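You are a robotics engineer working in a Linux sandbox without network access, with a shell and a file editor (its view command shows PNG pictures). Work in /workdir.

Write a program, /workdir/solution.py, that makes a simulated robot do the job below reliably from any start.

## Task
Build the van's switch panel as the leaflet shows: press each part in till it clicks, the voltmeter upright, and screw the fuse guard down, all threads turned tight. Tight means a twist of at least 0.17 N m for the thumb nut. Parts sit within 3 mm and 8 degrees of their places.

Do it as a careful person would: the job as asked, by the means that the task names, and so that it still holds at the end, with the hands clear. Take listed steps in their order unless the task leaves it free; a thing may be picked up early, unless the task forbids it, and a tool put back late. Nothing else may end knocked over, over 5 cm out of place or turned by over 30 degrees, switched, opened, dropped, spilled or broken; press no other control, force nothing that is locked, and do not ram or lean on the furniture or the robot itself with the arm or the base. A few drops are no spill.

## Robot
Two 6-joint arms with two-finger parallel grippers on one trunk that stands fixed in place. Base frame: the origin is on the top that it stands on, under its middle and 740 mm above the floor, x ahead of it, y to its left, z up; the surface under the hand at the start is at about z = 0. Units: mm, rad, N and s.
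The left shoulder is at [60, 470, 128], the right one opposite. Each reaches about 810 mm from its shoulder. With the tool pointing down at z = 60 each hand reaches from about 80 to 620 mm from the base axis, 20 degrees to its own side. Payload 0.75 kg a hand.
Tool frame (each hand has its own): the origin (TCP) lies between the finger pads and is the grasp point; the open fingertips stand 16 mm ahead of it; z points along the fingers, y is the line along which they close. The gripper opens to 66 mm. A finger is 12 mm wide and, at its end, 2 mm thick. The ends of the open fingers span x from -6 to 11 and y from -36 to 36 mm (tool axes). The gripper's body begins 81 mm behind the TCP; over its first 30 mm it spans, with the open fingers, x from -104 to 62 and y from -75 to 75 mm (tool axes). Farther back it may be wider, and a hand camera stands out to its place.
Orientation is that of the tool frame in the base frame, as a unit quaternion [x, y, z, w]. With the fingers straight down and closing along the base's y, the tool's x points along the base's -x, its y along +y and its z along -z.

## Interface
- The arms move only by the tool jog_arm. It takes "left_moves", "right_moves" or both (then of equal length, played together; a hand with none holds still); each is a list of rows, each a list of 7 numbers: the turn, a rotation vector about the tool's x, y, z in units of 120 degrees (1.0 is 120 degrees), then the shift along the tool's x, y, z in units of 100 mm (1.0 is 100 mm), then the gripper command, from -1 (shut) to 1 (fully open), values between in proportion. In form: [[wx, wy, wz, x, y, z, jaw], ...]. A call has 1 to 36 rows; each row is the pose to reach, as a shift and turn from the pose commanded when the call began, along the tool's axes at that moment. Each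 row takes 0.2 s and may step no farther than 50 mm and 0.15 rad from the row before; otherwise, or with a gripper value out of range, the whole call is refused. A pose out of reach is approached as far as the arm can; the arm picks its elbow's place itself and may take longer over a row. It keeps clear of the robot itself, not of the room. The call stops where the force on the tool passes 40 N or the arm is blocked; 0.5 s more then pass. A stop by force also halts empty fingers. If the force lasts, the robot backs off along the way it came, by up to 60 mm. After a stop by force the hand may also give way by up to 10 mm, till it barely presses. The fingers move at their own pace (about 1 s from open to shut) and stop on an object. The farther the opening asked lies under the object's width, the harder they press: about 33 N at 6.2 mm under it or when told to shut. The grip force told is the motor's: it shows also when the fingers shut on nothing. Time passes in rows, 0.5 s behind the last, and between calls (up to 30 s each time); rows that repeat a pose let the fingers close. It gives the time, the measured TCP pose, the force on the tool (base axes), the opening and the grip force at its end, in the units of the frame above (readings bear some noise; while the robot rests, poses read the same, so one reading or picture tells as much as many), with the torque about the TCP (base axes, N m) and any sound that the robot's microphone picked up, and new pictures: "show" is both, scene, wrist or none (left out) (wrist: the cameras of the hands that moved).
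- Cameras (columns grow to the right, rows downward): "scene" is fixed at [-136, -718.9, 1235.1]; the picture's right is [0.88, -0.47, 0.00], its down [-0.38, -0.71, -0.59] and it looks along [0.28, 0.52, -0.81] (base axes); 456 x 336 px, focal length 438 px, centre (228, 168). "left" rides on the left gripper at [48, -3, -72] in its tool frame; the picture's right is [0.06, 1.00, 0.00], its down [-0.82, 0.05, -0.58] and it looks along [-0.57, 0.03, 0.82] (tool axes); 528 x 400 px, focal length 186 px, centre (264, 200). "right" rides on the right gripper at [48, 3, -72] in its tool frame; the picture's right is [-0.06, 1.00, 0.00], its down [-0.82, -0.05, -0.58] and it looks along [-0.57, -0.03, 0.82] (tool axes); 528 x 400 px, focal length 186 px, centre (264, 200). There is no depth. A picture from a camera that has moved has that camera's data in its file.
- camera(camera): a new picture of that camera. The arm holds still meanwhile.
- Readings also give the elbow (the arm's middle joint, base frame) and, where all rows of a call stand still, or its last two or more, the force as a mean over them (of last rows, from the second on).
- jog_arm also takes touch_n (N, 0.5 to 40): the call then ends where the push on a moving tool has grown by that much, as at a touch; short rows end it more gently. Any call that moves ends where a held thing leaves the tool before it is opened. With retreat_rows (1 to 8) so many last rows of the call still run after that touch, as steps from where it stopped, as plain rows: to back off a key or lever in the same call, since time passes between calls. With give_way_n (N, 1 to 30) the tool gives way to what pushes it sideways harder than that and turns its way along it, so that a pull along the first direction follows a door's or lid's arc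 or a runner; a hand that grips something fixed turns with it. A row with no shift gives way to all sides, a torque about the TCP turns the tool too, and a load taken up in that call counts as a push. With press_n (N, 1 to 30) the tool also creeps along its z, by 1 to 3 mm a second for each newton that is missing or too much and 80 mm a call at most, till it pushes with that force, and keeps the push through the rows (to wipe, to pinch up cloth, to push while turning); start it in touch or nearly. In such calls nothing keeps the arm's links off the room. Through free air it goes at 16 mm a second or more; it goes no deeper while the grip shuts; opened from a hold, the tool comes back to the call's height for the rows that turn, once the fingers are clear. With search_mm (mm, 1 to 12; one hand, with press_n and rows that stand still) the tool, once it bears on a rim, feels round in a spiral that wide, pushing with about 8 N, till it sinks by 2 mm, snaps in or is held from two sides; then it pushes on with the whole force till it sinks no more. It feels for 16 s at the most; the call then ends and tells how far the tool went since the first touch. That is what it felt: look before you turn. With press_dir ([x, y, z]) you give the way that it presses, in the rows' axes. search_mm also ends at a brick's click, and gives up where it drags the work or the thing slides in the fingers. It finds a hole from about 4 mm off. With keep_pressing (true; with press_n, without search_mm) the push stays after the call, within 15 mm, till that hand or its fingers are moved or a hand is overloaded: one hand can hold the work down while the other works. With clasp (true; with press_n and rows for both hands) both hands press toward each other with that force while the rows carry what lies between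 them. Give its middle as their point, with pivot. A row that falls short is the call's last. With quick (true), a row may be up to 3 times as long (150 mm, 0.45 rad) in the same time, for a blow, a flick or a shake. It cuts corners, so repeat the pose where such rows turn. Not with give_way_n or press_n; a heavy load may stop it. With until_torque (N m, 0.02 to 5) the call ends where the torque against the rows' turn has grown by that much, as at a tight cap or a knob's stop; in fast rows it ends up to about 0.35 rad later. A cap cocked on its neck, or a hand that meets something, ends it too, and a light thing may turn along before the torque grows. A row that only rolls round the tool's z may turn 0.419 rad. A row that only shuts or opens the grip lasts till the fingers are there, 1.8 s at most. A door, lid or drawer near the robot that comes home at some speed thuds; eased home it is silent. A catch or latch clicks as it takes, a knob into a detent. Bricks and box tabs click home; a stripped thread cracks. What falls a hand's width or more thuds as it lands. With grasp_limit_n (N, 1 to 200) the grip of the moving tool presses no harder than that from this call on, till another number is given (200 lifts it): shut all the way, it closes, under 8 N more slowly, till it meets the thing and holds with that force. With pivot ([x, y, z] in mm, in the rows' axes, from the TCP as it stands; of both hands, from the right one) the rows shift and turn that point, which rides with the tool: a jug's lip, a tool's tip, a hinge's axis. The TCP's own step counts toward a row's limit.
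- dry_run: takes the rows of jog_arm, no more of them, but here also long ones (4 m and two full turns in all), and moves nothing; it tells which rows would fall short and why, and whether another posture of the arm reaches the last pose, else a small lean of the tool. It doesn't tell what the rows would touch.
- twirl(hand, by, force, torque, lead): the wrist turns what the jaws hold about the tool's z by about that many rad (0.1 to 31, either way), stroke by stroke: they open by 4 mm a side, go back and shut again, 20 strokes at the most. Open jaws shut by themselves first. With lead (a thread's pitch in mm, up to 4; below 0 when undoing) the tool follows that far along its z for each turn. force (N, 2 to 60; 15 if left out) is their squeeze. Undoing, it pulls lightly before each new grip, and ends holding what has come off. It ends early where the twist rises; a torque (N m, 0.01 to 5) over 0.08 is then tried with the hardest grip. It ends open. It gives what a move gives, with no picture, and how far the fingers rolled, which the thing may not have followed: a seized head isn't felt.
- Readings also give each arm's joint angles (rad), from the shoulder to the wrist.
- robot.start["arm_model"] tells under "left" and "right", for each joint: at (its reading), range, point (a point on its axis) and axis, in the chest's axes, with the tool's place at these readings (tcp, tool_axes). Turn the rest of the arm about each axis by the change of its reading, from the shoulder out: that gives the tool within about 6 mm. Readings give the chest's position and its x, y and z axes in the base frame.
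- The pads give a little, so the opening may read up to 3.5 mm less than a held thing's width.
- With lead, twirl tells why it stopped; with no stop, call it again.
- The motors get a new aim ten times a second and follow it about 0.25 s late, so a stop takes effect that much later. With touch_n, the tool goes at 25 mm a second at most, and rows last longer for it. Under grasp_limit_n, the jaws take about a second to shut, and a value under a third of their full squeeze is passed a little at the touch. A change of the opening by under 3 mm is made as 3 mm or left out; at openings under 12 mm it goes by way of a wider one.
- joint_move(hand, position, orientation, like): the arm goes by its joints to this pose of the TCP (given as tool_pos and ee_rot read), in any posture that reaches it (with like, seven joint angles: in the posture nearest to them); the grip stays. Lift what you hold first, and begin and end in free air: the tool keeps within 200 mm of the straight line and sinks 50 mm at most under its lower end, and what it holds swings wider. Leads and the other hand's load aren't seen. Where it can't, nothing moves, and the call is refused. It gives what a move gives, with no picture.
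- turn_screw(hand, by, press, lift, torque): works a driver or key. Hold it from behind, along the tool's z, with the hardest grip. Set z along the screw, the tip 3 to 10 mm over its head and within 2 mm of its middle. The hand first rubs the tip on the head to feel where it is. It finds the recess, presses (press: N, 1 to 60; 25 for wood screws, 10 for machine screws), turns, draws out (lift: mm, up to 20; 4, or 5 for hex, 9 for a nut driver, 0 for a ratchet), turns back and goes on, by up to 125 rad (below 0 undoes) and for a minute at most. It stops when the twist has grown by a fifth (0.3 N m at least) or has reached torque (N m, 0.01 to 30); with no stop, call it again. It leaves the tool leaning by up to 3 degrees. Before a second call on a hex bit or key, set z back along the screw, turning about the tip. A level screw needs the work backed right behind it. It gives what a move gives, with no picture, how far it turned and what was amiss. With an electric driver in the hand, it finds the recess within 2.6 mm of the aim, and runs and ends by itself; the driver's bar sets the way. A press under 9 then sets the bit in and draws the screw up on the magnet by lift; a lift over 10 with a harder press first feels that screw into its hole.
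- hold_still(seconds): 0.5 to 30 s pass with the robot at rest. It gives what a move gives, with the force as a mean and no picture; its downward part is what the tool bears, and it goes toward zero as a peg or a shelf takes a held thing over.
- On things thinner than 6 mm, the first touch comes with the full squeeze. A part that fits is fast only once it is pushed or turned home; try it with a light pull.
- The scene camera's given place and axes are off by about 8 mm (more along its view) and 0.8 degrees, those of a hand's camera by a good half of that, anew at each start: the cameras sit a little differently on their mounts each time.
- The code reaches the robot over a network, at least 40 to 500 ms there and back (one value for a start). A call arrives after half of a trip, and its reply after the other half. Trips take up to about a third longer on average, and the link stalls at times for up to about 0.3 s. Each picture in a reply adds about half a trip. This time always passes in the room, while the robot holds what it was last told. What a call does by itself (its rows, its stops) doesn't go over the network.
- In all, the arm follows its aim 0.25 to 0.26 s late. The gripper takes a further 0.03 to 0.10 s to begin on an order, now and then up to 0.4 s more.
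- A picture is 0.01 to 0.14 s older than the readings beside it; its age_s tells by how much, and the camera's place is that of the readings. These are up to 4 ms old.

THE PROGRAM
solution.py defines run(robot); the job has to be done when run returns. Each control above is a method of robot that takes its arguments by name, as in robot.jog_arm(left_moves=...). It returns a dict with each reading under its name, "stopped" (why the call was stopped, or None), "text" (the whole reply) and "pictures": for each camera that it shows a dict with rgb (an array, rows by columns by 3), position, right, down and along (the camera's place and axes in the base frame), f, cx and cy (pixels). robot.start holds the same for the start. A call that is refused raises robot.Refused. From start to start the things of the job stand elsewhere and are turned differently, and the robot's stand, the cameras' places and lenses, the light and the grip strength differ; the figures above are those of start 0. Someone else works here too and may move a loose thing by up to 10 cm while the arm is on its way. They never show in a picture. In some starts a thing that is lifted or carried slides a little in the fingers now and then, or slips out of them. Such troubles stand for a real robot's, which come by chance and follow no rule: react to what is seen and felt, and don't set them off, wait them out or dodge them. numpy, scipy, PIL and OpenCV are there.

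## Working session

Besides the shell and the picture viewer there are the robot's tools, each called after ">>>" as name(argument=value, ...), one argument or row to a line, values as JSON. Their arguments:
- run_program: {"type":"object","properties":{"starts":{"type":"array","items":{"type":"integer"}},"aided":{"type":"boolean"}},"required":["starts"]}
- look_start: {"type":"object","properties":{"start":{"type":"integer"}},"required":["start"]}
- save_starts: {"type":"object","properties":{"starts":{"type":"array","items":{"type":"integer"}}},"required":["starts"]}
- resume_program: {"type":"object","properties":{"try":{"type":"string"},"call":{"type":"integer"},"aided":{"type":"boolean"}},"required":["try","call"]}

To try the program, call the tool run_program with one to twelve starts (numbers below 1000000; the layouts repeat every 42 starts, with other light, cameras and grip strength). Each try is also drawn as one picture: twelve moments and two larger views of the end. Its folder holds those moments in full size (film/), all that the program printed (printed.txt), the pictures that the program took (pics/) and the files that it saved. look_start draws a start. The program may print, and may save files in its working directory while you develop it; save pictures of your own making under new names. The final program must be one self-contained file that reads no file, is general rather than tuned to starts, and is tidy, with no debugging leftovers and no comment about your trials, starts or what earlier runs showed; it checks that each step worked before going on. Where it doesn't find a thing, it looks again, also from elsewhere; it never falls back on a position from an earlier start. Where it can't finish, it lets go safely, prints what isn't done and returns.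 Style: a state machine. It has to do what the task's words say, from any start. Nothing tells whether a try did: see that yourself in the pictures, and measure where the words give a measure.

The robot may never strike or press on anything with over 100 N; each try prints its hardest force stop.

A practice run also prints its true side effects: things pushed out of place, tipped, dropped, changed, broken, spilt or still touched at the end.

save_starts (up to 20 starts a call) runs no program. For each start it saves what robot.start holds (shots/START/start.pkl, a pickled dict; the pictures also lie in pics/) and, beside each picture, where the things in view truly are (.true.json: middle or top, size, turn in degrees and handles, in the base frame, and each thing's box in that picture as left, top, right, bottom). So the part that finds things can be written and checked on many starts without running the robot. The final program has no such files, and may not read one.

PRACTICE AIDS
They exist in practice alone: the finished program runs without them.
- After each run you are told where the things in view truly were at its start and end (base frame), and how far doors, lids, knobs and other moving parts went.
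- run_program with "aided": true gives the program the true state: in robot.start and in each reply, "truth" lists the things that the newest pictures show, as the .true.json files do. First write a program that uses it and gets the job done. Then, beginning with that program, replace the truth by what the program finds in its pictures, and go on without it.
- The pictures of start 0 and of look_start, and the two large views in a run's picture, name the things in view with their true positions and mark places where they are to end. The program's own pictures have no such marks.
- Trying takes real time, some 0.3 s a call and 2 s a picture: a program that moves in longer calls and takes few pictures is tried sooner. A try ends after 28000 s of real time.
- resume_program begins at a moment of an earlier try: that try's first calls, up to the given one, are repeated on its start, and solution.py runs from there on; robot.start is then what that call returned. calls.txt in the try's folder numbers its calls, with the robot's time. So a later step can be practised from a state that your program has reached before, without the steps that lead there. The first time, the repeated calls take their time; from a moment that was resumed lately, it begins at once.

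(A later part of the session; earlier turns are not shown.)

```bash
cd /workdir && cat src/e_find.py
```

```text
# ----------------------------------------------------------------------------------------------
# Colours
# ----------------------------------------------------------------------------------------------

BACKDROPS = {"table": (160, 160, 160), "mat": (100, 112, 127), "white": (228, 225, 220)}
GREY = (100, 100, 100)
# Each paint is a mix of tones: a colour, the brightness range it shows in, its spread and its share.
PAINTS = {
    "table": [(GREY, 148, 172, 0, 0.7), (GREY, 90, 190, 0, 0.3)],
    "mat": [(BACKDROPS["mat"], 103, 123, 0.1, 0.7), (BACKDROPS["mat"], 60, 140, 0.2, 0.3)],
    "white": [(GREY, 195, 255, 0, 0.75), (GREY, 90, 255, 0, 0.25)],
    "black": [(GREY, 15, 95, 0, 0.9), (GREY, 15, 230, 0, 0.1)],
    "grey": [(GREY, 15, 255, 0, 1)],
    "hole": [((60, 48, 25), 0, 60, 0.6, 1)],
    "steel": [(GREY, 50, 255, 0, 0.75), (GREY, 235, 255, 0, 0.25)],
    "wood": [((105, 80, 55), 35, 130, 0.3, 1)],
    "yellow": [((155, 126, 35), 40, 200, 0.18, 1)],
    "green": [((51, 92, 60), 20, 140, 0.22, 1)],
    "red": [((145, 48, 47), 30, 180, 0.22, 1)],
    "blue": [((55, 75, 130), 30, 170, 0.2, 1)],
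    "orange": [((185, 116, 52), 60, 230, 0.2, 1)],
    "brown": [((120, 84, 66), 35, 190, 0.22, 1)],
    "teal": [((54, 120, 122), 40, 200, 0.22, 1)],
    "clear": [((146, 160, 165), 130, 200, 0.3, 0.8), ((130, 137, 145), 125, 255, 0.5, 0.2)],
    "brass": [((130, 101, 42), 35, 200, 0.2, 0.75), ((250, 242, 170), 180, 255, 0.6, 0.25)],
}
PAINT_NAMES = [*PAINTS, "any"]
ANY = PAINT_NAMES.index("any")
GLOSSY = ("yellow", "green", "red", "blue", "orange", "brown", "teal")
EVIDENCE = 3.0


def colour_cells(rgb):
    """The cell of the likelihood table for each colour: brightness, red over green, blue over green."""
    red, green, blue = rgb[..., 0], rgb[..., 1], rgb[..., 2]
    light = np.clip((red + green + blue) / 24, 0, 31).astype(np.int32)
    first, second = (np.clip((channel - green) / 3 + 48, 0, 95).astype(np.int32) for channel in (red, blue))
    return (light * 96 + first) * 96 + second


def likelihood_table(glare):
    """For each paint, the log likelihood of each cell, against that of an unknown surface.

    With glare, the glossy paints may also show washed out, light or dark.
    """
    light, first, second = np.meshgrid(np.arange(4, 256, 8), *[np.arange(-142.5, 144, 3)] * 2,
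                                       indexing="ij", sparse=True)
    table = []
    for name, tones in PAINTS.items():
        density = 0
        if glare and name in GLOSSY:
            tint = np.subtract(tones[0][0], np.mean(tones[0][0]))
            tones = tones + [(185 + tint, 125, 245, 0.35, 0.4), (80 + 0.35 * tint, 50, 110, 0.35, 0.15)]
        for (red, green, blue), darkest, lightest, spread_, share in tones:
            angle = np.arctan2(blue - green, red - green)
            strength = np.hypot(blue - green, red - green) * (3 * light / (red + green + blue)) ** 0.75
            along = first * np.cos(angle) + second * np.sin(angle) - strength
            across = second * np.cos(angle) - first * np.sin(angle)
            noise = 2.5 + 0.012 * light
            wide, narrow = np.hypot(noise, spread_ * strength), np.hypot(noise, 0.07 * strength * (1 + glare))
            outside = np.maximum(np.maximum(darkest - light, light - lightest), 0) / 6
            density = density + share / (wide * narrow * (lightest - darkest + 15)) * (
                1 + ((along / wide) ** 2 + (across / narrow) ** 2 + outside ** 2) / 8) ** -5
        table.append(np.log(density.ravel() * 4e5 + np.exp(-EVIDENCE)))
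    return np.array(table + [0 * table[0]], np.float32)


LIKELIHOODS = {glare: likelihood_table(glare) for glare in (False, True)}


def paint_numbers(solids):
    return np.array([PAINT_NAMES.index(solid.paint) if solid.paint in PAINTS else ANY for solid in solids])


class Look:
    """A view in even light, with what the known scene would show at each pixel."""

    def __init__(self, view, scene, glare=False):
        self.view, self.likelihood = view, LIKELIHOODS[glare]
        rows, columns = view.free.shape
        self.grid = np.stack(np.meshgrid(np.arange(1, columns, 2.0), np.arange(1, rows, 2.0)), -1)
        self.rays = view.rays(self.grid)
        self.depth = np.full(self.grid.shape[:2], 1e4, np.float32)
        self.backdrop = np.full(self.grid.shape[:2], ANY)
        self.add(scene.bodies)
        self.rgb = view.rgb * self.gain()
        self.cells = self.possible_cells()

    def add(self, bodies):
        """Draws solids into the backdrop."""
        for place, solid in bodies:
            corners = carry(inverse(self.view.camera) @ place, solid.corners())
            if corners[:, 2].max() < 1:
                continue
            pixels = self.view.pixels(corners) / 2 if corners[:, 2].min() > 1 else np.array([(0, 0), (1e3, 1e3)])
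            (left, top), (right, bottom) = np.clip([pixels.min(0), pixels.max(0) + 1], 0, 1e3).astype(int)
            window = np.s_[top:bottom, left:right]
            eye = carry(inverse(place), self.view.camera[:3, 3])
            _, depth = first_hit([solid], eye, self.rays[window] @ place[:3, :3])
            self.backdrop[window][depth < self.depth[window]] = paint_numbers([solid])[0]
            self.depth[window] = np.minimum(self.depth[window], depth)

    def including(self, bodies):
        other = copy.copy(self)
        other.depth, other.backdrop = self.depth.copy(), self.backdrop.copy()
        other.add(bodies)
        return other

    def gain(self):
        """The factor for each pixel and channel that gives the bench and the mat their own colours."""
        wanted = np.array([BACKDROPS.get(name, (0, 0, 0)) for name in PAINT_NAMES], np.float32)[self.backdrop]
        seen = sample(self.view.rgb, self.grid)
        usable = (wanted[..., 0] > 0) & (sample(self.view.free, self.grid) > 0.99)
        ratios = np.log((wanted + 1) / (seen + 1))
        unclipped = usable & (seen.max(2) < 250)
        if unclipped.sum() < 200:
            return np.float32(1)
        light = ratios.mean(2)
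        cast = np.median((ratios - light[..., None])[unclipped], axis=0)
        usable &= abs(ratios - light[..., None] - cast).max(2) < 0.07
        field_ = np.full(light.shape, np.median(light[unclipped]), np.float32)
        for width, tolerance in ((30, 0.5), (14, 0.25), (8, 0.15)):
            weight = (usable & (abs(light - field_) < tolerance)).astype(np.float32)
            field_ += cv2.GaussianBlur((light - field_) * weight, (0, 0), width) / (
                cv2.GaussianBlur(weight, (0, 0), width) + 0.02)
        return np.exp(cv2.resize(field_, self.view.free.shape[::-1])[..., None] + cast).astype(np.float32)

    def possible_cells(self):
        """Each pixel's colour cell, and those that it would have if its red had been cut off by overexposure."""
        red, green, blue = cv2.split(cv2.GaussianBlur(self.rgb, (0, 0), 0.5))
        cut_off = (self.view.rgb[..., 0] > 212) & (red > blue + 25)
        return np.array([colour_cells(np.dstack([np.maximum(red, level * cut_off), green, blue])) for level in (0, 190, 235)])

    def at(self, image, pixels, scale=1):
        column, row = np.moveaxis((pixels / scale).astype(int), -1, 0)
        return image[row.clip(0, image.shape[0] - 1), column.clip(0, image.shape[1] - 1)]

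    def evidence(self, paints, pixels):
        """From -1 to 1: how much better than the backdrop each of some paints explains each pixel."""
        cells = np.array([self.at(layer, pixels) for layer in self.cells])
        backdrop = np.max([self.likelihood[self.at(self.backdrop, pixels + offset, 2), cells]
                           for offset in ((-1, -1), (1, 1), (-1, 1), (1, -1))], axis=(0, 1))
        return np.array([np.clip((self.likelihood[paint, cells].max(0) - backdrop) / EVIDENCE, -1, 1) * (paint != ANY)
                         for paint in paints])

    def open_to(self, points, slack=4.0):
        """Whether neither the hand nor the scene hides points."""
        seen = carry(inverse(self.view.camera), points)
        pixels = self.view.pixels(seen)
        return ((self.at(self.view.free, pixels) > 0.5) & (seen[..., 2] > 20)
                & (self.at(self.depth, pixels, 2) > seen[..., 2] - slack))


# ----------------------------------------------------------------------------------------------
# Finding a part's pose
# ----------------------------------------------------------------------------------------------

class Match:
    """Scores poses of a part near a spot by how well its paints cover what some looks show there.

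    Its "traces" are the signs of any of its paints; against unknown things, greys are no such sign.
    """

    def __init__(self, part, spot, looks, rays_across=19):
        self.part, self.radius = part, length(part.half[1:] if part.round else part.half)
        self.eyes, self.rays, self.values, self.traces, self.limits = [], [], [], [], []
        coloured = np.array([[solid.paint in (*GLOSSY, "brass")] for solid in part.solids])
        disc = np.stack(np.meshgrid(*[spread(rays_across)] * 2), -1).reshape(-1, 2)
        disc = disc[np.hypot(*disc.T) < 1] * (self.radius + 5)
        self.cell = (2 * (self.radius + 5) / rays_across) ** 2
        for look in looks:
            eye = look.view.camera[:3, 3]
            ahead = unit(spot - eye)
            right = unit(np.cross(look.view.camera[:3, 1], ahead))
            points = spot + disc @ [right, np.cross(ahead, right)]
            points = points[look.open_to(points, self.radius + 5)]
            pixels = look.view.project(points)
            values = look.evidence(paint_numbers(part.solids), pixels)
            self.limits.append((look.at(look.depth, pixels, 2) + 2) / ((points - eye) @ look.view.camera[:3, 2]))
            self.eyes.append(eye)
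            self.rays.append(points - eye)
            self.values.append(np.vstack([values, 0 * values[:1]]))
            self.traces.append((values * (coloured | (look.at(look.backdrop, pixels, 2) != ANY))).max(0))

    def covered(self, places):
        """For each look, the solid that each ray meets in each pose."""
        for eye, rays, limits in zip(self.eyes, self.rays, self.limits):
            local = ((vectors @ places[:, :3, :3]).astype(np.float32) for vectors in (eye - places[:, None, :3, 3], rays))
            hits, depths = first_hit(self.part.solids, *local)
            yield np.where(depths < limits, hits, -1)

    def scores(self, places):
        return sum(values[hits, np.arange(values.shape[1])].sum(1)
                   for values, hits in zip(self.values, self.covered(places)))

    def middle(self, guess):
        """The point that lies behind the middle of the part's paints in all looks."""
        normal, right = 0.02 * np.eye(3), 0.02 * guess
        for eye, rays, traces in zip(self.eyes, self.rays, self.traces):
            weights = np.maximum(traces - 0.3, 0)
            if weights.sum() > 1:
                ray = unit(weights @ rays)
                across = np.eye(3) - np.outer(ray, ray)
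                normal, right = normal + across, right + across @ eye
        return np.linalg.solve(normal, right)

    def quality(self, place):
        """From -1 to 1: how well the paints fit inside the outline, less what is left over around it."""
        inside, left_over, count = 0.0, 0.0, 1e-6
        for values, traces, (hits,) in zip(self.values, self.traces, self.covered(place[None])):
            inside += values[hits, np.arange(len(hits))].sum()
            left_over += np.maximum(traces - 0.5, 0)[hits < 0].sum()
            count += (hits >= 0).sum()
        return (inside - left_over) / max(count, 0.6 * self.part.half[0] * self.part.half[1] * 4 / self.cell)

    def search(self, places, spreads, keep=4, brood=24):
        """Improves the best of some resting poses by ever smaller random steps; gives them best first."""
        chance = np.random.default_rng(0)
        places = settled(self.part, places)
        places = places[np.argsort(-self.scores(places))[:keep]]
        for spread_ in spreads:
            steps = chance.normal(size=(brood, 6)) * spread_
            steps[0] = 0
            tried = settled(self.part, places[:, None] @ np.array([nudge(step) for step in steps]))
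            scores = self.scores(tried.reshape(-1, 4, 4)).reshape(len(places), brood)
            order = np.argsort(-scores.max(1))[:max(2, 3 * len(places) // 4)]
            places = tried[order, scores.argmax(1)[order]]
        return places


def settled(part, places):
    """Poses lowered or raised until they rest on what lies under them."""
    places = places.copy()
    places[..., 2, 3] -= part.hover(places)
    return places


def orientations(round_):
    """Turns that come near any way in which a part may lie."""
    turns = []
    for tilt in range(0, 181, 30):
        for yaw in np.linspace(0, 360, max(1, round(14 * np.sin(np.radians(tilt)))), endpoint=False):
            turns += [turn_deg(2, yaw) @ turn_deg(0, tilt) @ turn_deg(2, spin_)
                      for spin_ in ((0,) if round_ else range(0, 180, 30))]
    return np.array(turns)


ORIENTATIONS = {round_: orientations(round_) for round_ in (False, True)}


def edge_finds(look, part, place, reach):
    """Points on a part's paint edges, the pixels at which the look shows them, and the normals there."""
    view, to_part = look.view, inverse(place) @ look.view.camera
    to_camera, eye = inverse(to_part), to_part[:3, 3]
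    edges = [solid.edges(eye, 1.5) for solid in part.solids if solid.paint != "print"]
    points, along = (np.vstack(column) for column in zip(*edges))
    pixels, tangents, normals = view.across(carry(to_camera, points), along @ to_part[:3, :3])
    _, depth = first_hit(part.solids, eye, points - eye)
    good = ((1 - depth) * length(eye) < 0.5) & look.open_to(carry(place, points))
    sides = []
    for side in (-1, 1):
        hits, _ = first_hit(part.solids, eye, view.rays(pixels + 0.3 * side * normals) @ place[:3, :3])
        backdrop = look.at(look.backdrop, pixels + 1.5 * side * normals, 2)
        sides.append(np.where(hits < 0, backdrop, paint_numbers(part.solids)[hits])[:, None])
        good &= look.at(view.free, pixels + (1 + reach / 2) * side * normals) > 0.5
    steps, before, after = profiles(look.rgb, pixels, tangents, normals, reach)
    leads = [np.tanh((look.likelihood[sides[0], cells] - look.likelihood[sides[1], cells]) / EVIDENCE)
             for cells in (colour_cells(before), colour_cells(after))]
    change = np.linalg.norm(np.sqrt(after.clip(0)) - np.sqrt(before.clip(0)), axis=-1)
    offsets, strength = strongest(steps, change * np.clip(0.25 + leads[0] - leads[1], 0, 1.25), reach)
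    good &= (sides[0] != sides[1])[:, 0]
    found = good & (strength > 0.6)
    return points[found], (pixels + offsets[:, None] * normals)[found], normals[found], good.sum()


def refine(part, place, looks, reaches=(4, 3, 2, 1.5), spreads=(0.3, 0.3, 0.3, 8, 8, 8), frame=None):
    """Moves a pose until the part's edges lie on those in the looks; gives it and the share that do.

    Each look may be off by a fraction of a pixel. The spreads tell how far the part may turn
    about a frame's axes and shift along them.
    """
    expected, slips = place, np.zeros((len(looks), 2))
    pivot = np.eye(4) if frame is None else inverse(place) @ frame
    axes, lever = pivot[:3, :3].T, np.cross(np.eye(3), pivot[:3, 3]).T
    weighted = np.block([[axes, 0 * axes], [axes @ lever, axes]]) / np.array(spreads)[:, None]
    trust = block_diag(weighted.T @ weighted, np.eye(slips.size) / 0.4 ** 2)
    for reach in reaches:
        finds = [edge_finds(look, part, place, reach) for look in looks]
        for _ in range(3):
            rows, errors = [], []
            for i, (look, (points, pixels, normals, _)) in enumerate(zip(looks, finds)):
                to_camera = inverse(look.view.camera) @ place
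                seen = carry(to_camera, points)
                slopes = look.view.slopes(seen, normals) @ to_camera[:3, :3]
                rows.append(np.c_[np.cross(points, slopes), slopes, np.kron(np.eye(len(looks))[i], normals)])
                errors.append(((pixels - look.view.pixels(seen) - slips[i]) * normals).sum(1))
            rows, errors = np.vstack(rows), np.concatenate(errors)
            weights = 1 / (1 + (2.5 * errors / reach) ** 2) ** 2
            pull = trust @ np.r_[difference(place, expected), -slips.ravel()]
            step = np.linalg.solve(rows.T @ (rows * weights[:, None]) + trust, rows.T @ (weights * errors) + pull)
            place, slips = place @ nudge(step), slips + step[6:].reshape(-1, 2)
    return place, np.exp(-(errors / 0.8) ** 2).sum() / (sum(find[3] for find in finds) + 10)


def fit_near(part, spot, looks):
    """The resting pose near a spot that fits the looks best, and its quality."""
    if not looks:
        return shift(*spot), 0.0
    for _ in range(2):
        spot = Match(part, spot, looks).middle(spot)
    match, fine = Match(part, spot, looks), Match(part, spot, looks, 36)
    spreads = [np.r_[[0.16] * 3, [match.radius / 8] * 3] * scale for scale in (1, 0.8, 0.6, 0.4)]
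    starts = shift(*spot) @ ORIENTATIONS[part.round]
    tilts = np.digitize(starts[:, 2, 2], (-0.8, 0.8))
    found = [match.search(starts[tilts == tilt], spreads, 8 if tilt == 1 else 3) for tilt in range(3)]
    places = [*found[1][:2], *(settled(part, part.toppled(places[0])) for places in found)]
    return polish(part, places, looks, fine)


def polish(part, places, looks, match):
    """The best of some poses and of their near rivals, refined, and its quality."""
    best = max((judge(part, place, looks, match) for place in places), key=lambda fit: fit[1])
    if best[1] > 0.1:
        level = part.toppled(best[0])
        rivals = [level, level @ turn_deg(0, 180), best[0] @ turn_deg(0, 180),
                  best[0] @ shift(0, 0, 4), best[0] @ shift(0, 0, -4)]
        best = max([best] + [judge(part, settled(part, rival), looks, match) for rival in rivals], key=lambda fit: fit[1])
    return best


def judge(part, place, looks, match):
    """A pose refined, and from -1 to 1 how well its paints, its edges and its footing fit."""
    place, edges = refine(part, place, looks)
    footing = 0.05 * np.clip(abs(part.hover(place)) - 1.5, 0, 4) + 0.02 * np.clip(part.wobble(place) - 6, 0, 6)
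    unlikely = 0.08 * (part.round and not part.tumbled and place[2, 2] < -0.3)
    return place, (match.quality(place) + edges) / 2 - footing - unlikely


def guard_marks():
    """Points on the rims of the guard's holes and on its ends, and the way across the edge at each."""
    ring = np.array([(np.cos(angle), np.sin(angle), 0) for angle in np.pi * spread(20)])
    marks = [[(x, 0, 9) + 3.2 * outward, outward] for x in GUARD_HOLES for outward in ring]
    marks += [[(end * GUARD[0] / 2, y, 9), (1, 0, 0)] for end in (-1, 1) for y in 11 * spread(10)]
    return np.transpose(marks, (1, 0, 2))


GUARD_MARKS = guard_marks()


def slide_guard(place, looks, reach):
    """The guard's pose slid along its length to where its holes and ends show best, and how well they stand out."""
    slides = np.arange(-45, 45.1, 0.5)
    points = carry(place, GUARD_MARKS[0] + slides[:, None, None] * (1, 0, 0))
    total, count = -0.1 * abs(slides), np.full(len(slides), 10.0)
    for look in looks:
        pixels = look.view.project(points)
        across = unit(look.view.project(points + 0.1 * GUARD_MARKS[1] @ place[:3, :3].T) - pixels)
        before, after = (np.sqrt(sample(look.view.rgb, pixels + side * across).clip(0)) for side in (-1.2, 1.2))
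        seen = np.minimum(*(sample(look.view.free, pixels + side * across) for side in (-2, 2))) > 0.99
        total += (seen * (np.minimum(np.linalg.norm(after - before, axis=-1) / 0.4, 2) - 1)).sum(1)
        count += seen.sum(1)
    best = np.where(abs(slides) <= reach, total, -np.inf).argmax()
    return place @ shift(slides[best], 0, 0), (total[best] - max(np.percentile(total, 75), 0)) / count[best]


def best_fit(part, looks, guesses):
    """The best of some guesses (handicap, pose, spreads, frame of the spreads), refined, and its quality."""
    match, fits = Match(part, guesses[0][1][:3, 3], looks, 36), []
    if part.kind == "guard":
        guesses = guesses + [(0.02, slide_guard(guesses[0][1], looks, 20)[0], *guesses[0][2:])]
    for handicap, place, spreads, frame in guesses:
        place, edges = refine(part, place, looks, spreads=spreads, frame=frame)
        fits.append((place, (edges if part.kind == "guard" else (match.quality(place) + edges) / 2) - handicap))
    return max(fits, key=lambda fit: fit[1])


def fit_at_rest(part, place, looks):
    """A resting part's pose corrected by looks. On level ground it can only lie on an underside.

    A single look leaves the height free, as it would else be made up for along the line of sight.
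    """
    tilt, height = 0.02, 0.5
    if part.on_level_ground(place) and part.wobble(place) < 8 and abs(part.hover(place)) < 2.5 and place[2, 3] < FACE:
        place, tilt, height = settled(part, part.toppled(place)), 0.002, 0.05
    spreads = (tilt, tilt, 0.1, 4, 4, height) if len(looks) > 1 else (tilt, tilt, 0.1, 1.2, 1.2, 0.8)
    return best_fit(part, looks, [(0, place, spreads, shift(*place[:3, 3]))])


def fit_in_hand(part, place, look):
    """A held part's pose, which may have turned or slid between the pads, and the fit's quality.

    One picture tells little about depth, so that stays as it was unless the part has clearly turned.
    """
    pads, camera = look.view.tool @ shift(PAD_MIDDLE, 0, FINGERTIP - 4), look.view.camera
    ahead = unit(place[:3, 3] - camera[:3, 3])
    right = unit(np.cross(camera[:3, 1], ahead))
    sight = pose(np.array([right, np.cross(ahead, right), ahead]).T, place[:3, 3])
    guesses = [(0, place, (0.003, 0.003, 0.01, 0.4, 0.25, 0.03), sight)]
    guesses += [(0.1, shift(*(aside * sight[:3, 1])) @ place, (0.003, 0.003, 0.01, 0.4, 2, 0.03), sight)
                for aside in (-3, 0, 3)]
    for angle, out in ((0, 0), (0, 3), (0, 7), (-15, 0), (15, 0), (-35, 0), (35, 0)):
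        slid = pads @ shift(0, 0, out) @ turn_deg(1, angle) @ inverse(pads) @ place
        handicap = (0.35 if part.kind == "fuse" else 0.16) + abs(angle) / 600
        guesses.append((handicap, slid, (0.03, 0.1, 0.05, 3, 0.5, 3), pads))
    return best_fit(part, [look], guesses)


def fit_at_seat(part, looks):
    """The pose of a part that stands in its seat, and the fit's quality. A fuse may lean along its slot."""
    guesses = [(0, shift(0, 0, height) @ part.seat, (0.04, 0.04, 0.02, 0.7, 0.7, 2), part.seat)
               for height in np.arange(0, part.surely_in + 2, 3)]
    if part.kind == "fuse":
        guesses = []
        for height, angle in ((0, 0), (2.5, 0), (2.5, -10), (2.5, 10), (5.5, 0), (5.5, -17), (5.5, 17)):
            tips = shift(0, 0, height - part.half[2]) @ part.seat
            place = tips @ turn_deg(1, angle) @ shift(0, 0, part.half[2])
            guesses.append((0, place, (0.005 + 0.008 * height, 0.01 + 0.01 * height, 0.03, 0.7, 0.7, 0.3), tips))
    return best_fit(part, looks, guesses)


def bore_down(part, place, looks):
    """The knob's pose, turned over if its bore shows as a dark spot at the wrong end."""
    ring = np.array([(np.cos(angle), np.sin(angle), 0) for angle in np.pi * spread(16)])
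    votes = 0.01 * place[2, 2]
    for look, end in itertools.product(looks, (-1, 1)):
        face = place @ shift(0, 0, end * part.half[2])
        facing = end * unit(look.view.camera[:3, 3] - face[:3, 3]) @ face[:3, 2]
        middle, rim = (carry(face, np.vstack([radius * ring for radius in radii])) for radii in ((1, 2, 3), (6.5, 8)))
        if facing > 0.25 and look.open_to(middle).all():
            inner, outer = (sample(look.rgb, look.view.project(points)).mean(1) for points in (middle, rim))
            darker = 1 - np.percentile(inner, 20) / np.median(outer)
            #dev log('bore', look.view.id, end, round(facing, 2), round(darker, 2))
            votes -= end * facing * np.clip(darker - 0.15, -0.1, 0.3)
    return place if votes >= 0 else place @ turn_deg(0, 180)


def dial_marks():
    """Points on the dark marks of the voltmeter's face, with x towards the top of its scale."""
    def stroke(start, end):
        return np.linspace(start, end, int(2 * length(np.subtract(end, start))) + 1)

    def ray(degrees, inner, outer):
        return carry(turn_deg(2, degrees), stroke((inner, 0, 0), (outer, 0, 0)))

    marks = [ray(15 * i, 12.3, 13.7) for i in range(-8, 9)] + [ray(120, -1.5, 11.5)]
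    marks += [stroke((-11.7, 0, 0), (-6.2, y, 0)) for y in (-2.2, 2.2)]
    marks += [ray(60 * i, 8.3, 8.3) + stroke((-1, y, 0), (1, y, 0)) for i in range(-2, 2) for y in (-1.1, 1.1)]
    return np.vstack(marks)


DIAL_MARKS, DIAL_PITCH = dial_marks(), 0.25


def read_dial(part, place, looks):
    """The angle in degrees from the voltmeter's x to the top of its scale; None if that is not seen."""
    steps = np.arange(-20, 20, DIAL_PITCH)
    grid = np.stack([*np.meshgrid(steps, steps), np.full((len(steps),) * 2, part.half[2])], -1)
    angles, scores = np.arange(0, 360, 1.0), []
    marks = np.array([carry(turn_deg(2, angle), DIAL_MARKS)[:, :2] for angle in angles])
    offsets = np.stack(np.meshgrid(*[np.arange(-3, 3.1, 0.4)] * 2), -1).reshape(-1, 1, 2) - steps[0]
    for look in looks:
        if unit(look.view.camera[:3, 3] - place[:3, 3]) @ place[:3, 2] > 0.5:
            green = sample(look.rgb[..., 1], look.view.project(carry(place, grid)))
            paper = cv2.morphologyEx(green, cv2.MORPH_CLOSE, np.ones((11, 11)))
            dark = np.minimum(1 - green / (paper + 1), 0.4) * (paper > 0.6 * np.median(paper[50:-50, 50:-50]))
            dark = ((dark - cv2.GaussianBlur(dark, (0, 0), 8)) * look.open_to(carry(place, grid))).astype(np.float32)
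            scores.append([sample(dark, (turned + offsets) / DIAL_PITCH + 0.5).mean(1).max() for turned in marks])
    if not scores:
        return None
    scores = gaussian_filter1d(np.sum(scores, axis=0), 1, mode="wrap")
    best = angles[scores.argmax()]
    #dev log('dial scores', scores.max().round(3), (scores[abs(wrap(angles - best, 360)) > 25].max() / scores.max()).round(2))
    return float(best) if scores[abs(wrap(angles - best, 360)) > 25].max() < 0.8 * scores.max() else None
```

```bash
cd /workdir && cat src/b_kit.py src/d_view.py
```

```text
# ----------------------------------------------------------------------------------------------
# Shapes
# ----------------------------------------------------------------------------------------------

class Solid:
    """A painted box between two corners."""

    def __init__(self, paint, size, heights, at=(0, 0)):
        half = np.multiply(size, (0.5, 0.5))
        self.paint = paint
        self.low, self.high = np.r_[np.subtract(at, half), heights[0]], np.r_[at + half, heights[1]]
        self.middle, self.half = (self.low + self.high) / 2, (self.high - self.low) / 2

    def corners(self):
        return np.array(list(itertools.product(*zip(self.low, self.high))))

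    def hull(self):
        return self.corners()

    def spans(self, eye, rays):
        first, second = (self.low - eye) / rays, (self.high - eye) / rays
        return np.minimum(first, second), np.maximum(first, second)

    def entry(self, eye, rays):
        """How far along each ray the solid begins; infinite where the ray misses it."""
        near, far = self.spans(eye, rays)
        near = np.maximum(np.maximum(near[..., 0], near[..., 1]), near[..., 2])
        far = np.minimum(np.minimum(far[..., 0], far[..., 1]), far[..., 2])
        return np.where((near < far) & (near > 0), near, np.inf)

    def edges(self, eye, spacing):
        """Points on the edges that the eye faces, and the edges' directions."""
        points, directions = [], []
        for axis, signs in itertools.product(range(3), itertools.product((-1, 1), repeat=2)):
            corner = np.insert(signs, axis, 0)
            if (corner * (eye - self.middle) > self.half).any():
                count = int(2 * self.half[axis] / spacing)
                along = np.eye(3)[axis]
                points.append(self.middle + (corner + np.outer(spread(count), along)) * self.half)
                directions += [along] * count
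        return np.vstack(points + [np.zeros((0, 3))]), np.reshape(directions, (-1, 3))


class Drum(Solid):
    """A painted cylinder along z."""

    def hull(self):
        angles = np.pi * spread(36)
        return self.middle + self.half * [(np.cos(a), np.sin(a), end) for a in angles for end in (-1, 1)]

    def spans(self, eye, rays):
        near, far = super().spans(eye, rays)
        x, y = eye[..., 0] - self.middle[0], eye[..., 1] - self.middle[1]
        speed, ahead = rays[..., 0] ** 2 + rays[..., 1] ** 2, -rays[..., 0] * x - rays[..., 1] * y
        chord = np.sqrt(np.maximum(ahead ** 2 - speed * (x ** 2 + y ** 2 - self.half[0] ** 2), 0))
        near[..., 0], far[..., 0] = (ahead - chord) / speed, (ahead + chord) / speed
        return near, far

    def edges(self, eye, spacing):
        offset, radius = eye - self.middle, self.half[0]
        angles = np.pi * spread(int(2 * np.pi * radius / spacing))
        outward = np.c_[np.cos(angles), np.sin(angles), 0 * angles]
        points, directions = [], []
        for end in (-1, 1):
            faced = outward[(outward @ offset > radius) | (end * offset[2] > self.half[2])]
            points.append(self.middle + radius * faced + (0, 0, end * self.half[2]))
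            directions.append(np.cross((0, 0, 1), faced))
        if length(offset[:2]) > radius:
            heights = spread(int(2 * self.half[2] / spacing)) * self.half[2]
            for angle in heading(offset) + np.array([-1, 1]) * np.arccos(radius / length(offset[:2])):
                points.append(self.middle + [(radius * np.cos(angle), radius * np.sin(angle), 0)]
                              + np.outer(heights, (0, 0, 1)))
                directions.append(np.tile((0, 0, 1), (len(heights), 1)))
        return np.vstack(points), np.vstack(directions)


def spread(count):
    """So many evenly spaced values that lie well inside -1 to 1."""
    return (2 * np.arange(count) + 1) / max(count, 1) - 1


def first_hit(solids, eye, rays):
    """The index of the solid that each ray meets first, -1 for none, and how far along it."""
    rays = np.where(rays == 0, 1e-9, rays)
    entries = np.array([solid.entry(eye, rays) for solid in solids])
    depth = entries.min(0)
    return np.where(np.isfinite(depth), entries.argmin(0), -1), depth


# ----------------------------------------------------------------------------------------------
# The kit
# ----------------------------------------------------------------------------------------------

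MAT, RACK, FACE = 9.0, 17.0, 53.0
MAT_SIZE, MAT_AT, RACK_SIZE, RACK_AT = (280.0, 860.0), (-10.0, 0.0), (19.0, 191.0), (0.2, 310.0)
CONSOLE, GUARD, GUARD_HOLES = (150.0, 320.0), (205.0, 26.0), (-90.5, 90.5)
COLUMNS = (108.0, 69.0, 30.0, -9.0)
ROCKER_ROW, FUSE_ROW = 33.9, -46.0
ROCKER_HOLE, ROUND_HOLE = (36.2, 20.8), 28.4
ROUND_HOLES = {"voltmeter": (33.9, -78.0), "charger": (33.9, -130.0), "outlet": (-40.0, -130.0)}
SHAFT, SHAFT_TOP = (-40.0, -85.0), FACE + 13
STUDS, STUD_TOP = ((-46.0, 140.0), (-46.0, -41.0)), FACE + 25


def floor_height(points):
    """The height of the bench, the mat or the console under points, a little inside their rims."""
    height = 0.0
    for size, at, top in ((MAT_SIZE, MAT_AT, MAT), (RACK_SIZE, RACK_AT, RACK), (CONSOLE, (0, 0), FACE)):
        inside = (np.multiply(size, 0.5) - abs(points[..., :2] - at)).min(-1)
        height = np.where((inside > -1.5) & (points[..., 2] > top - 2) | (inside > 2.5), top, height)
    return height


@dataclass(eq=False)
class Part:
    """A part of the kit. Its own z points up when it is seated, its x along its longer side.

    It meets the console at the height "entry" above its seat, and the fingers bring it down to
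    "leeway" above it. The voltmeter's "dial" is the angle from its x to the top of its scale.
    "decoys" are spots where it was sought in vain, "picks" the tool poses that were tried on it.
    """
    name: str
    kind: str
    solids: list
    seat: np.ndarray
    entry: float
    leeway: float
    unseen: tuple = ()
    place: np.ndarray = None
    dial: float = None
    done: bool = False
    tumbled: bool = False
    decoys: list = field(default_factory=list)
    picks: list = field(default_factory=list)

    @property
    def round(self):
        return isinstance(self.solids[0], Drum)

    @property
    def colour(self):
        """The paint by which the part is best told from the others."""
        return next((solid.paint for solid in self.solids if solid.paint not in ("black", "steel", "white", "hole")
                     and solid.half[2] > 0.5), "black")

    @property
    def half(self):
        return np.max([solid.high for solid in self.solids], axis=0)

    @cached_property
    def hull(self):
        return np.vstack([solid.hull() for solid in (*self.solids, *self.unseen) if solid.half[2] > 0.5])

    @cached_property
    def balls(self):
        """Balls without thickness all over the part's hull."""
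        points = np.vstack([self.hull * (t, 1, 1) for t in np.linspace(1, 0, int(self.half[0] / 20) + 1)])
        return np.c_[points, np.zeros(len(points))]

    @cached_property
    def undersides(self):
        """The directions, in the part's frame, that can point down while it rests on level ground."""
        faces = np.unique(ConvexHull(self.hull).equations.round(3), axis=0)
        normals, depths = unit(faces[:, :3]), -faces[:, 3]
        return normals[depths < np.where(normals @ normals.T > 0.85, depths, np.inf).min(1) + 0.01]

    @property
    def surely_in(self):
        """The height above its seat under which the part has found its way in, the guard with both its ends."""
        return self.leeway + 3 if self.kind == "guard" else (self.entry + self.leeway) / 2

    @property
    def started(self):
        """Whether the part was last seen standing in its seat, whether or not it is home."""
        foot = carry(self.place, (0, 0, -self.half[2])) - carry(self.seat, (0, 0, -self.half[2]))
        return length(foot[:2]) < 3 and lean(self.place[:3, 2]) < 26 and foot[2] < max(self.surely_in + 2, self.entry - 4)

    @property
    def sunk(self):
        """Whether the part was last seen so deep in its seat that pulling it would lift the console."""
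        return self.started and (self.place - self.seat)[2, 3] < 4.2

    def askew(self, place):
        """By how many degrees a pose turns the voltmeter's scale from upright."""
        return wrap(np.degrees(heading(place[:3, 0])) + self.dial, 360)

    def toppled(self, place):
        """The pose turned on to its nearest underside."""
        down = place[:3, :3] @ self.undersides[(self.undersides @ place[2, :3]).argmin()]
        axis = np.cross(down, (0, 0, -1))
        return pose(spin(unit(axis) * np.arctan2(length(axis), -down[2])) @ place[:3, :3], place[:3, 3])

    def on_level_ground(self, place):
        return np.ptp(floor_height(carry(place, 1.15 * self.hull) + (0, 0, 100))) == 0

    def wobble(self, place):
        """By how many degrees a pose on level ground misses a stable one."""
        return lean(self.toppled(place)[:3, :3] @ place[2, :3]) if self.on_level_ground(place) else 0.0

    def hover(self, places):
        """How far the part's lowest point is above the bench, the mat or the console in each pose."""
        points = self.balls[:, :3] if self.kind == "guard" else self.hull
        points = points @ places[..., :3, :3].swapaxes(-1, -2) + places[..., None, :3, 3]
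        return (points[..., 2] - floor_height(points)).min(-1)

    def bodies(self, place=None):
        return [(self.place if place is None else place, solid) for solid in (*self.solids, *self.unseen)]


def discs(height, *layers):
    return [Drum(paint, size, (height - 0.1, height + 0.02 * (i + 1))) for i, (paint, size) in enumerate(layers)]


def kit():
    """The parts in the leaflet's order."""
    parts = []
    for colour, y in zip(("yellow", "blue", "green", "red"), COLUMNS):
        solids = [Solid("black", (35.0, 20.2), (-17, 5)), Solid(colour, (43.2, 24), (5, 7.3)),
                  Solid(colour, (36.6, 19.4), (7.3, 16.6))]
        parts.append(Part(colour + " rocker", "rocker", solids, shift(ROCKER_ROW, y, FACE - 5), 22, 11))
    tops = {"voltmeter": [("steel", 33.4), ("white", 31)], "charger": [("teal", 33.4), ("black", 25)],
            "outlet": [("black", 33.4), ("white", 21.3), ("black", 18.2), ("brass", 4)]}
    for name, ((bezel, size), *layers) in tops.items():
        solids = [Drum("black", 27.7, (-17, 6.5)), Drum(bezel, 35.6, (6.5, 15.6)), Drum(bezel, size, (15.6, 16.7))]
        seat = shift(*ROUND_HOLES[name], FACE - 6.5)
        parts.append(Part(name, "module", solids + discs(16.7, *layers), seat, 23.5, 6))
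    solids = [Drum("black", 24, (-8, 7)), Drum("black", 22.6, (7, 8)), Drum("hole", 6, (-8.02, -7.9))]
    parts.append(Part("knob", "knob", solids, shift(*SHAFT, FACE + 10), 11, 4))
    for colour, y in zip(("orange", "red", "brown", "blue"), COLUMNS):
        solids = [Solid(colour, (18.9, 4.9), (-2.7, 9.5)), Solid("print", (7.6, 4.4), (9.4, 9.52))]
        solids += [Solid("steel", (5.3, 0.8), (-9.5, -2.7), (x, 0)) for x in (-4.55, 4.55)]
        seat = shift(FUSE_ROW, y, FACE + 2.7) @ turn_deg(2, 90)
        parts.append(Part(colour + " fuse", "fuse", solids, seat, 6.8, 5.5))
    seat = shift(*np.mean(STUDS, axis=0), FACE + 9) @ turn_deg(2, 90)
    solids = [Solid("clear", GUARD, (8.9, 9))] + [Drum("any", 6.4, (8.9, 9.02), (x, 0)) for x in GUARD_HOLES]
    parts.append(Part("guard", "guard", solids, seat, STUD_TOP - FACE, 1, (Solid("any", GUARD, (-9, 8.9)),)))
    for name, stud in zip(("left nut", "right nut"), STUDS):
        solids = [Drum("brass", 25, (-3.5, 6.5)), Drum("brass", 12, (-6.5, -3.5)), *discs(6.5, ("hole", 6))]
        parts.append(Part(name, "nut", solids, shift(*stud, FACE + 24), 7.5, 6))
    return parts


def furniture(robot_foot):
    """All that stands fixed on the bench, as (pose, solid)."""
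    solids = [Solid("table", (740, 1170), (-50, 0), (0, robot_foot[1])),
              Solid("wood", MAT_SIZE, (0, MAT - 0.1), MAT_AT), Solid("mat", MAT_SIZE, (MAT - 0.1, MAT), MAT_AT),
              Solid("wood", CONSOLE, (MAT, FACE - 3)), Solid("white", CONSOLE, (FACE - 3, FACE)),
              Solid("grey", RACK_SIZE, (MAT, RACK), RACK_AT),
              Drum("any", 12, (FACE, FACE + 1.5), SHAFT), Drum("any", 6, (FACE, SHAFT_TOP), SHAFT)]
    solids += [Drum("any", 6, (FACE, STUD_TOP), stud) for stud in STUDS]
    solids += [Solid("grey", (11, 25), (FACE, FACE + 3.3), (FUSE_ROW, y)) for y in COLUMNS]
    solids += [Solid("any", size, (FACE - 1, FACE + 0.1), at)
               for size, at in (((72, 160), (17, 50)), ((50, 90), (26, -104)), ((50, 86), (-48, -108)))]
    solids += [Solid("black", (26, 26), (MAT, MAT + 14), (69 * i, 154 * j)) for i in (-1, 1) for j in (-1, 1)]
    bodies = [(np.eye(4), solid) for solid in solids]
    bodies.append((shift(148, 15, 0) @ turn_deg(1, 30), Solid("any", (140, 500), (0, 320), (70, 0))))
    robot = [Drum("any", 110, (0, 30)), Drum("any", 60, (0, 600))]
    for y in (-470, 470):
        robot += [Drum("any", 200, (0, 20), (60, y)), Drum("any", 134, (0, 160), (60, y)),
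                  Solid("any", (260, 280), (0, 130), (-50, y))]
    return bodies + [(shift(*robot_foot[:2], 0), solid) for solid in robot]


# ----------------------------------------------------------------------------------------------
# Pictures
# ----------------------------------------------------------------------------------------------

FINGER_OUTLINE = np.array([(19.6, 21.4, -35), (8.1, 3.3, 15), (8.2, 0.5, 16.4), (-2.0, 0.1, 15.6),
                           (-20.4, 5.0, -35), (-24, 3, -55)])


def sample(image, pixels):
    """The image's values at pixel positions, which may come in an array of any shape."""
    flat = (pixels.reshape(-1, 2) - 0.5).astype(np.float32)
    grid = np.vstack([flat, np.zeros((1024 - len(flat) % 1024, 2), np.float32)])
    values = cv2.remap(image, grid.reshape(-1, 1024, 2), None, cv2.INTER_LINEAR,
                       borderMode=cv2.BORDER_REPLICATE)
    values = values.reshape(-1, *image.shape[2:])[:len(flat)]
    return values.reshape(pixels.shape[:-1] + image.shape[2:])


class View:
    """A hand camera's picture, with the arm's joints and opening when it was taken."""

    def __init__(self, picture, arm):
        self.rgb = np.asarray(picture["rgb"]).astype(np.float32)
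        self.focal = picture["f"]
        self.centre = np.array([picture["cx"], picture["cy"]])
        self.arm = arm
        self.joints = arm.joints
        self.opening = arm.opening
        self.tool = arm.tool_at(self.joints)
        self.camera = self.tool @ arm.mount()
        self.free = self.beside_fingers()

    def beside_fingers(self):
        """One where the picture shows the room, zero where it shows the hand."""
        to_camera, (rows, columns) = inverse(self.arm.mount()), self.rgb.shape[:2]
        free = np.zeros((rows, columns), np.uint8)
        free[1:-1, 1:-1] = 1
        for side, border in ((-1, -columns), (1, 2 * columns)):
            outline = self.pixels(carry(to_camera, (FINGER_OUTLINE + (0, self.opening / 2, 0)) * (1, side, 1)))
            outline = np.vstack([outline, (outline[-1, 0], rows), (border, rows), (border, outline[0, 1])])
            cv2.fillPoly(free, [np.round((outline - 0.5) * 16).astype(np.int32)], 0, shift=4)
        return cv2.erode(free, np.ones((3, 3))).astype(np.float32)

    def pixels(self, seen):
        """The pixels of points that are given in the camera's frame."""
        return self.centre + self.focal * seen[..., :2] / np.maximum(seen[..., 2:], 1.0)

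    def project(self, points):
        return self.pixels(carry(inverse(self.camera), points))

    def rays(self, pixels):
        flat = (np.asarray(pixels, float) - self.centre) / self.focal
        return np.concatenate([flat, np.ones_like(flat[..., :1])], -1) @ self.camera[:3, :3].T

    def across(self, seen, along):
        """Pixels of edge points in the camera's frame, and the edge's direction and normal there."""
        pixels = self.pixels(seen)
        tangents = unit(self.pixels(seen + 0.1 * along) - pixels)
        return pixels, tangents, np.c_[-tangents[:, 1], tangents[:, 0]]

    def slopes(self, seen, normals):
        """How pixels move along their normals as points in the camera's frame move."""
        depth = seen[:, 2:]
        return self.focal / depth * np.c_[normals, -(normals * seen[:, :2]).sum(1, keepdims=True) / depth]


def profiles(image, pixels, tangents, normals, reach):
    """Offsets across edges, every half pixel, and the image's values a pixel before and after each."""
    steps = np.arange(-reach - 1, reach + 1.01, 0.5)
    line = pixels[:, None] + steps[:, None] * normals[:, None]
    values = sum(sample(image, line + side * tangents[:, None]) for side in (-1, 0, 1)) / 3
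    return steps[2:-2], values[:, :-4], values[:, 4:]


def strongest(steps, strength, reach):
    """Offset and height of each profile's best peak, near ones preferred; no peak gives zero."""
    rows = np.arange(len(strength))
    best = (strength * np.exp(-0.5 * (steps / reach) ** 2)).argmax(1).clip(1, len(steps) - 2)
    before, peak, after = (strength[rows, best + i] for i in (-1, 0, 1))
    fine = np.clip(0.5 * (before - after) / np.minimum(before - 2 * peak + after, -1e-6), -1, 1)
    return steps[best] + 0.5 * fine, np.where((peak >= before) & (peak >= after), peak, 0)


# ----------------------------------------------------------------------------------------------
# The console as a landmark
# ----------------------------------------------------------------------------------------------

def rectangle_marks(x, y, size_x, size_y, bright_side, spacing=3.0):
    marks = []
    for nx, ny in ((1, 0), (-1, 0), (0, 1), (0, -1)):
        span = (size_y if nx else size_x) - 2
        count = max(1, int(span / spacing))
        for t in ((np.arange(count) + 0.5) / count - 0.5) * span:
            marks.append([(x + nx * size_x / 2 + abs(ny) * t, y + ny * size_y / 2 + abs(nx) * t, FACE),
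                          (ny, nx, 0), (bright_side * nx, bright_side * ny, 0)])
    return marks


def circle_marks(x, y, diameter):
    angles = np.linspace(0, 2 * np.pi, 28, endpoint=False)
    return [[(x + diameter / 2 * c, y + diameter / 2 * s, FACE), (-s, c, 0), (c, s, 0)]
            for c, s in zip(np.cos(angles), np.sin(angles))]


def face_marks():
    """Points on the edges of the console's face, each with its edge's direction and its white side."""
    marks = rectangle_marks(0, 0, *CONSOLE, -1, spacing=5.0)
    for y in COLUMNS:
        marks += rectangle_marks(ROCKER_ROW, y, *ROCKER_HOLE, 1)
        marks += rectangle_marks(6.4, y, 3.3, 31.2, 1) + rectangle_marks(-16.6, y, 3.3, 23.8, 1)
    for x, y in ROUND_HOLES.values():
        marks += circle_marks(x, y, ROUND_HOLE)
    return np.array(marks)


def finger_marks(opening):
    """Points on the fingers' outlines in the tool's frame, in the same form."""
    marks = []
    for tip, root, bright, parts in ((1, 0, (1, 0, 0), np.linspace(0.05, 0.5, 20)),
                                     (2, 3, (0, -1, 0), np.linspace(0.2, 0.7, 6)),
                                     (3, 4, (0, -1, 0), np.linspace(0.05, 0.5, 20))):
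        start, along = FINGER_OUTLINE[tip] + (0, opening / 2, 0), FINGER_OUTLINE[root] - FINGER_OUTLINE[tip]
        marks += [[start + t * along, unit(along), bright] for t in parts]
    return np.vstack([marks, np.multiply(marks, (1, -1, 1))])


FACE_MARKS = face_marks()


def find_console(view):
    """Where the console lies in the view's frame, by its pattern alone: (score, pose)."""
    x, y = np.meshgrid(np.arange(-93, 94, 6.0), np.arange(-177, 178, 6.0))
    points = np.c_[x.ravel(), y.ravel(), np.full(x.size, FACE)]
    x, y = points[:, 0], points[:, 1]
    pattern = ((abs(x) < CONSOLE[0] / 2) & (abs(y) < CONSOLE[1] / 2)).astype(float)
    for column in COLUMNS:
        pattern[(abs(x - ROCKER_ROW) < ROCKER_HOLE[0] / 2) & (abs(y - column) < ROCKER_HOLE[1] / 2)] = -0.3
        pattern[(abs(x - FUSE_ROW) < 6) & (abs(y - column) < 12.5)] = 0
    for hole_x, hole_y in ROUND_HOLES.values():
        pattern[np.hypot(x - hole_x, y - hole_y) < ROUND_HOLE / 2] = -0.3
    white = cv2.GaussianBlur(view.rgb.min(2), (0, 0), 2)

    def best_of(centre, yaws, spans, step):
        places = np.array([(a, b, 0) for a in np.arange(-spans[0], spans[0] + 1, step)
                           for b in np.arange(-spans[1], spans[1] + 1, step)]) + centre
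        found = []
        for yaw in yaws:
            pixels = view.project(carry(turn_deg(2, yaw), points) + places[:, None])
            shown, seen = sample(view.free, pixels), sample(white, pixels)
            count = shown.sum(1, keepdims=True) + 1e-6
            seen = seen - (seen * shown).sum(1, keepdims=True) / count
            wanted = pattern - (pattern * shown).sum(1, keepdims=True) / count
            score = (seen * wanted * shown).sum(1) / np.sqrt(
                (seen ** 2 * shown).sum(1) * (wanted ** 2 * shown).sum(1) + 1e-6)
            score *= np.minimum(1, 2 * count[:, 0] / len(points))
            found.append((score.max(), yaw, places[score.argmax()]))
        return max(found, key=lambda item: item[0])

    _, yaw, place = best_of(np.zeros(3), range(-20, 21, 5), (100, 160), 10)
    score, yaw, place = best_of(place, yaw + np.arange(-4, 5, 2), (9, 9), 3)
    return score, shift(*place) @ turn_deg(2, yaw)


def sight_marks(view, marks, camera, free, reach):
    """The camera's pose by known dark-to-light edges, and its covariance; None if they do not fit."""
    white, bloom, enough = view.rgb.min(2), 0.0, min(45, len(marks) // 3)
    points, along, bright = marks.transpose(1, 0, 2)
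    trust = np.diag([3e4, 3e4, 3e4, 0.5, 0.5, 0.5, 20.0]) / reach ** 2
    for width in [w for w in (14, 10, 8, 6, 4, 3, 2, 2) if w <= reach]:
        seen = carry(inverse(camera), points)
        pixels, tangents, normals = view.across(seen, along @ camera[:3, :3])
        whiter = view.pixels(seen + 0.1 * bright @ camera[:3, :3]) - pixels
        normals *= np.sign((whiter * normals).sum(1, keepdims=True))
        steps, before, after = profiles(white, pixels, tangents, normals, width)
        offsets, strength = strongest(steps, after - before, width)
        good = (profiles(free, pixels, tangents, normals, width + 1)[1].min(1) > 0.99) & (strength > 25)
        good &= seen[:, 2] > 20
        if good.sum() < enough:
            return None
        found, normals = (pixels + offsets[:, None] * normals)[good], normals[good]
        for _ in range(4):
            seen = carry(inverse(camera), points[good])
            errors = ((found - view.pixels(seen)) * normals).sum(1) - bloom
            slopes = view.slopes(seen, normals)
            jacobian = np.c_[np.cross(slopes, seen), -slopes, np.ones(len(seen))]
            weights = 1 / (1 + (5 * errors / width) ** 2) ** 2
            normal = jacobian.T @ (jacobian * weights[:, None]) + trust
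            step = np.linalg.solve(normal, jacobian.T @ (weights * errors))
            camera, bloom = camera @ nudge(step), bloom + step[6]
    if (abs(errors) < 0.7).sum() < max(enough, 0.6 * len(errors)):
        return None
    return camera, np.linalg.inv(normal)[:6, :6]
```

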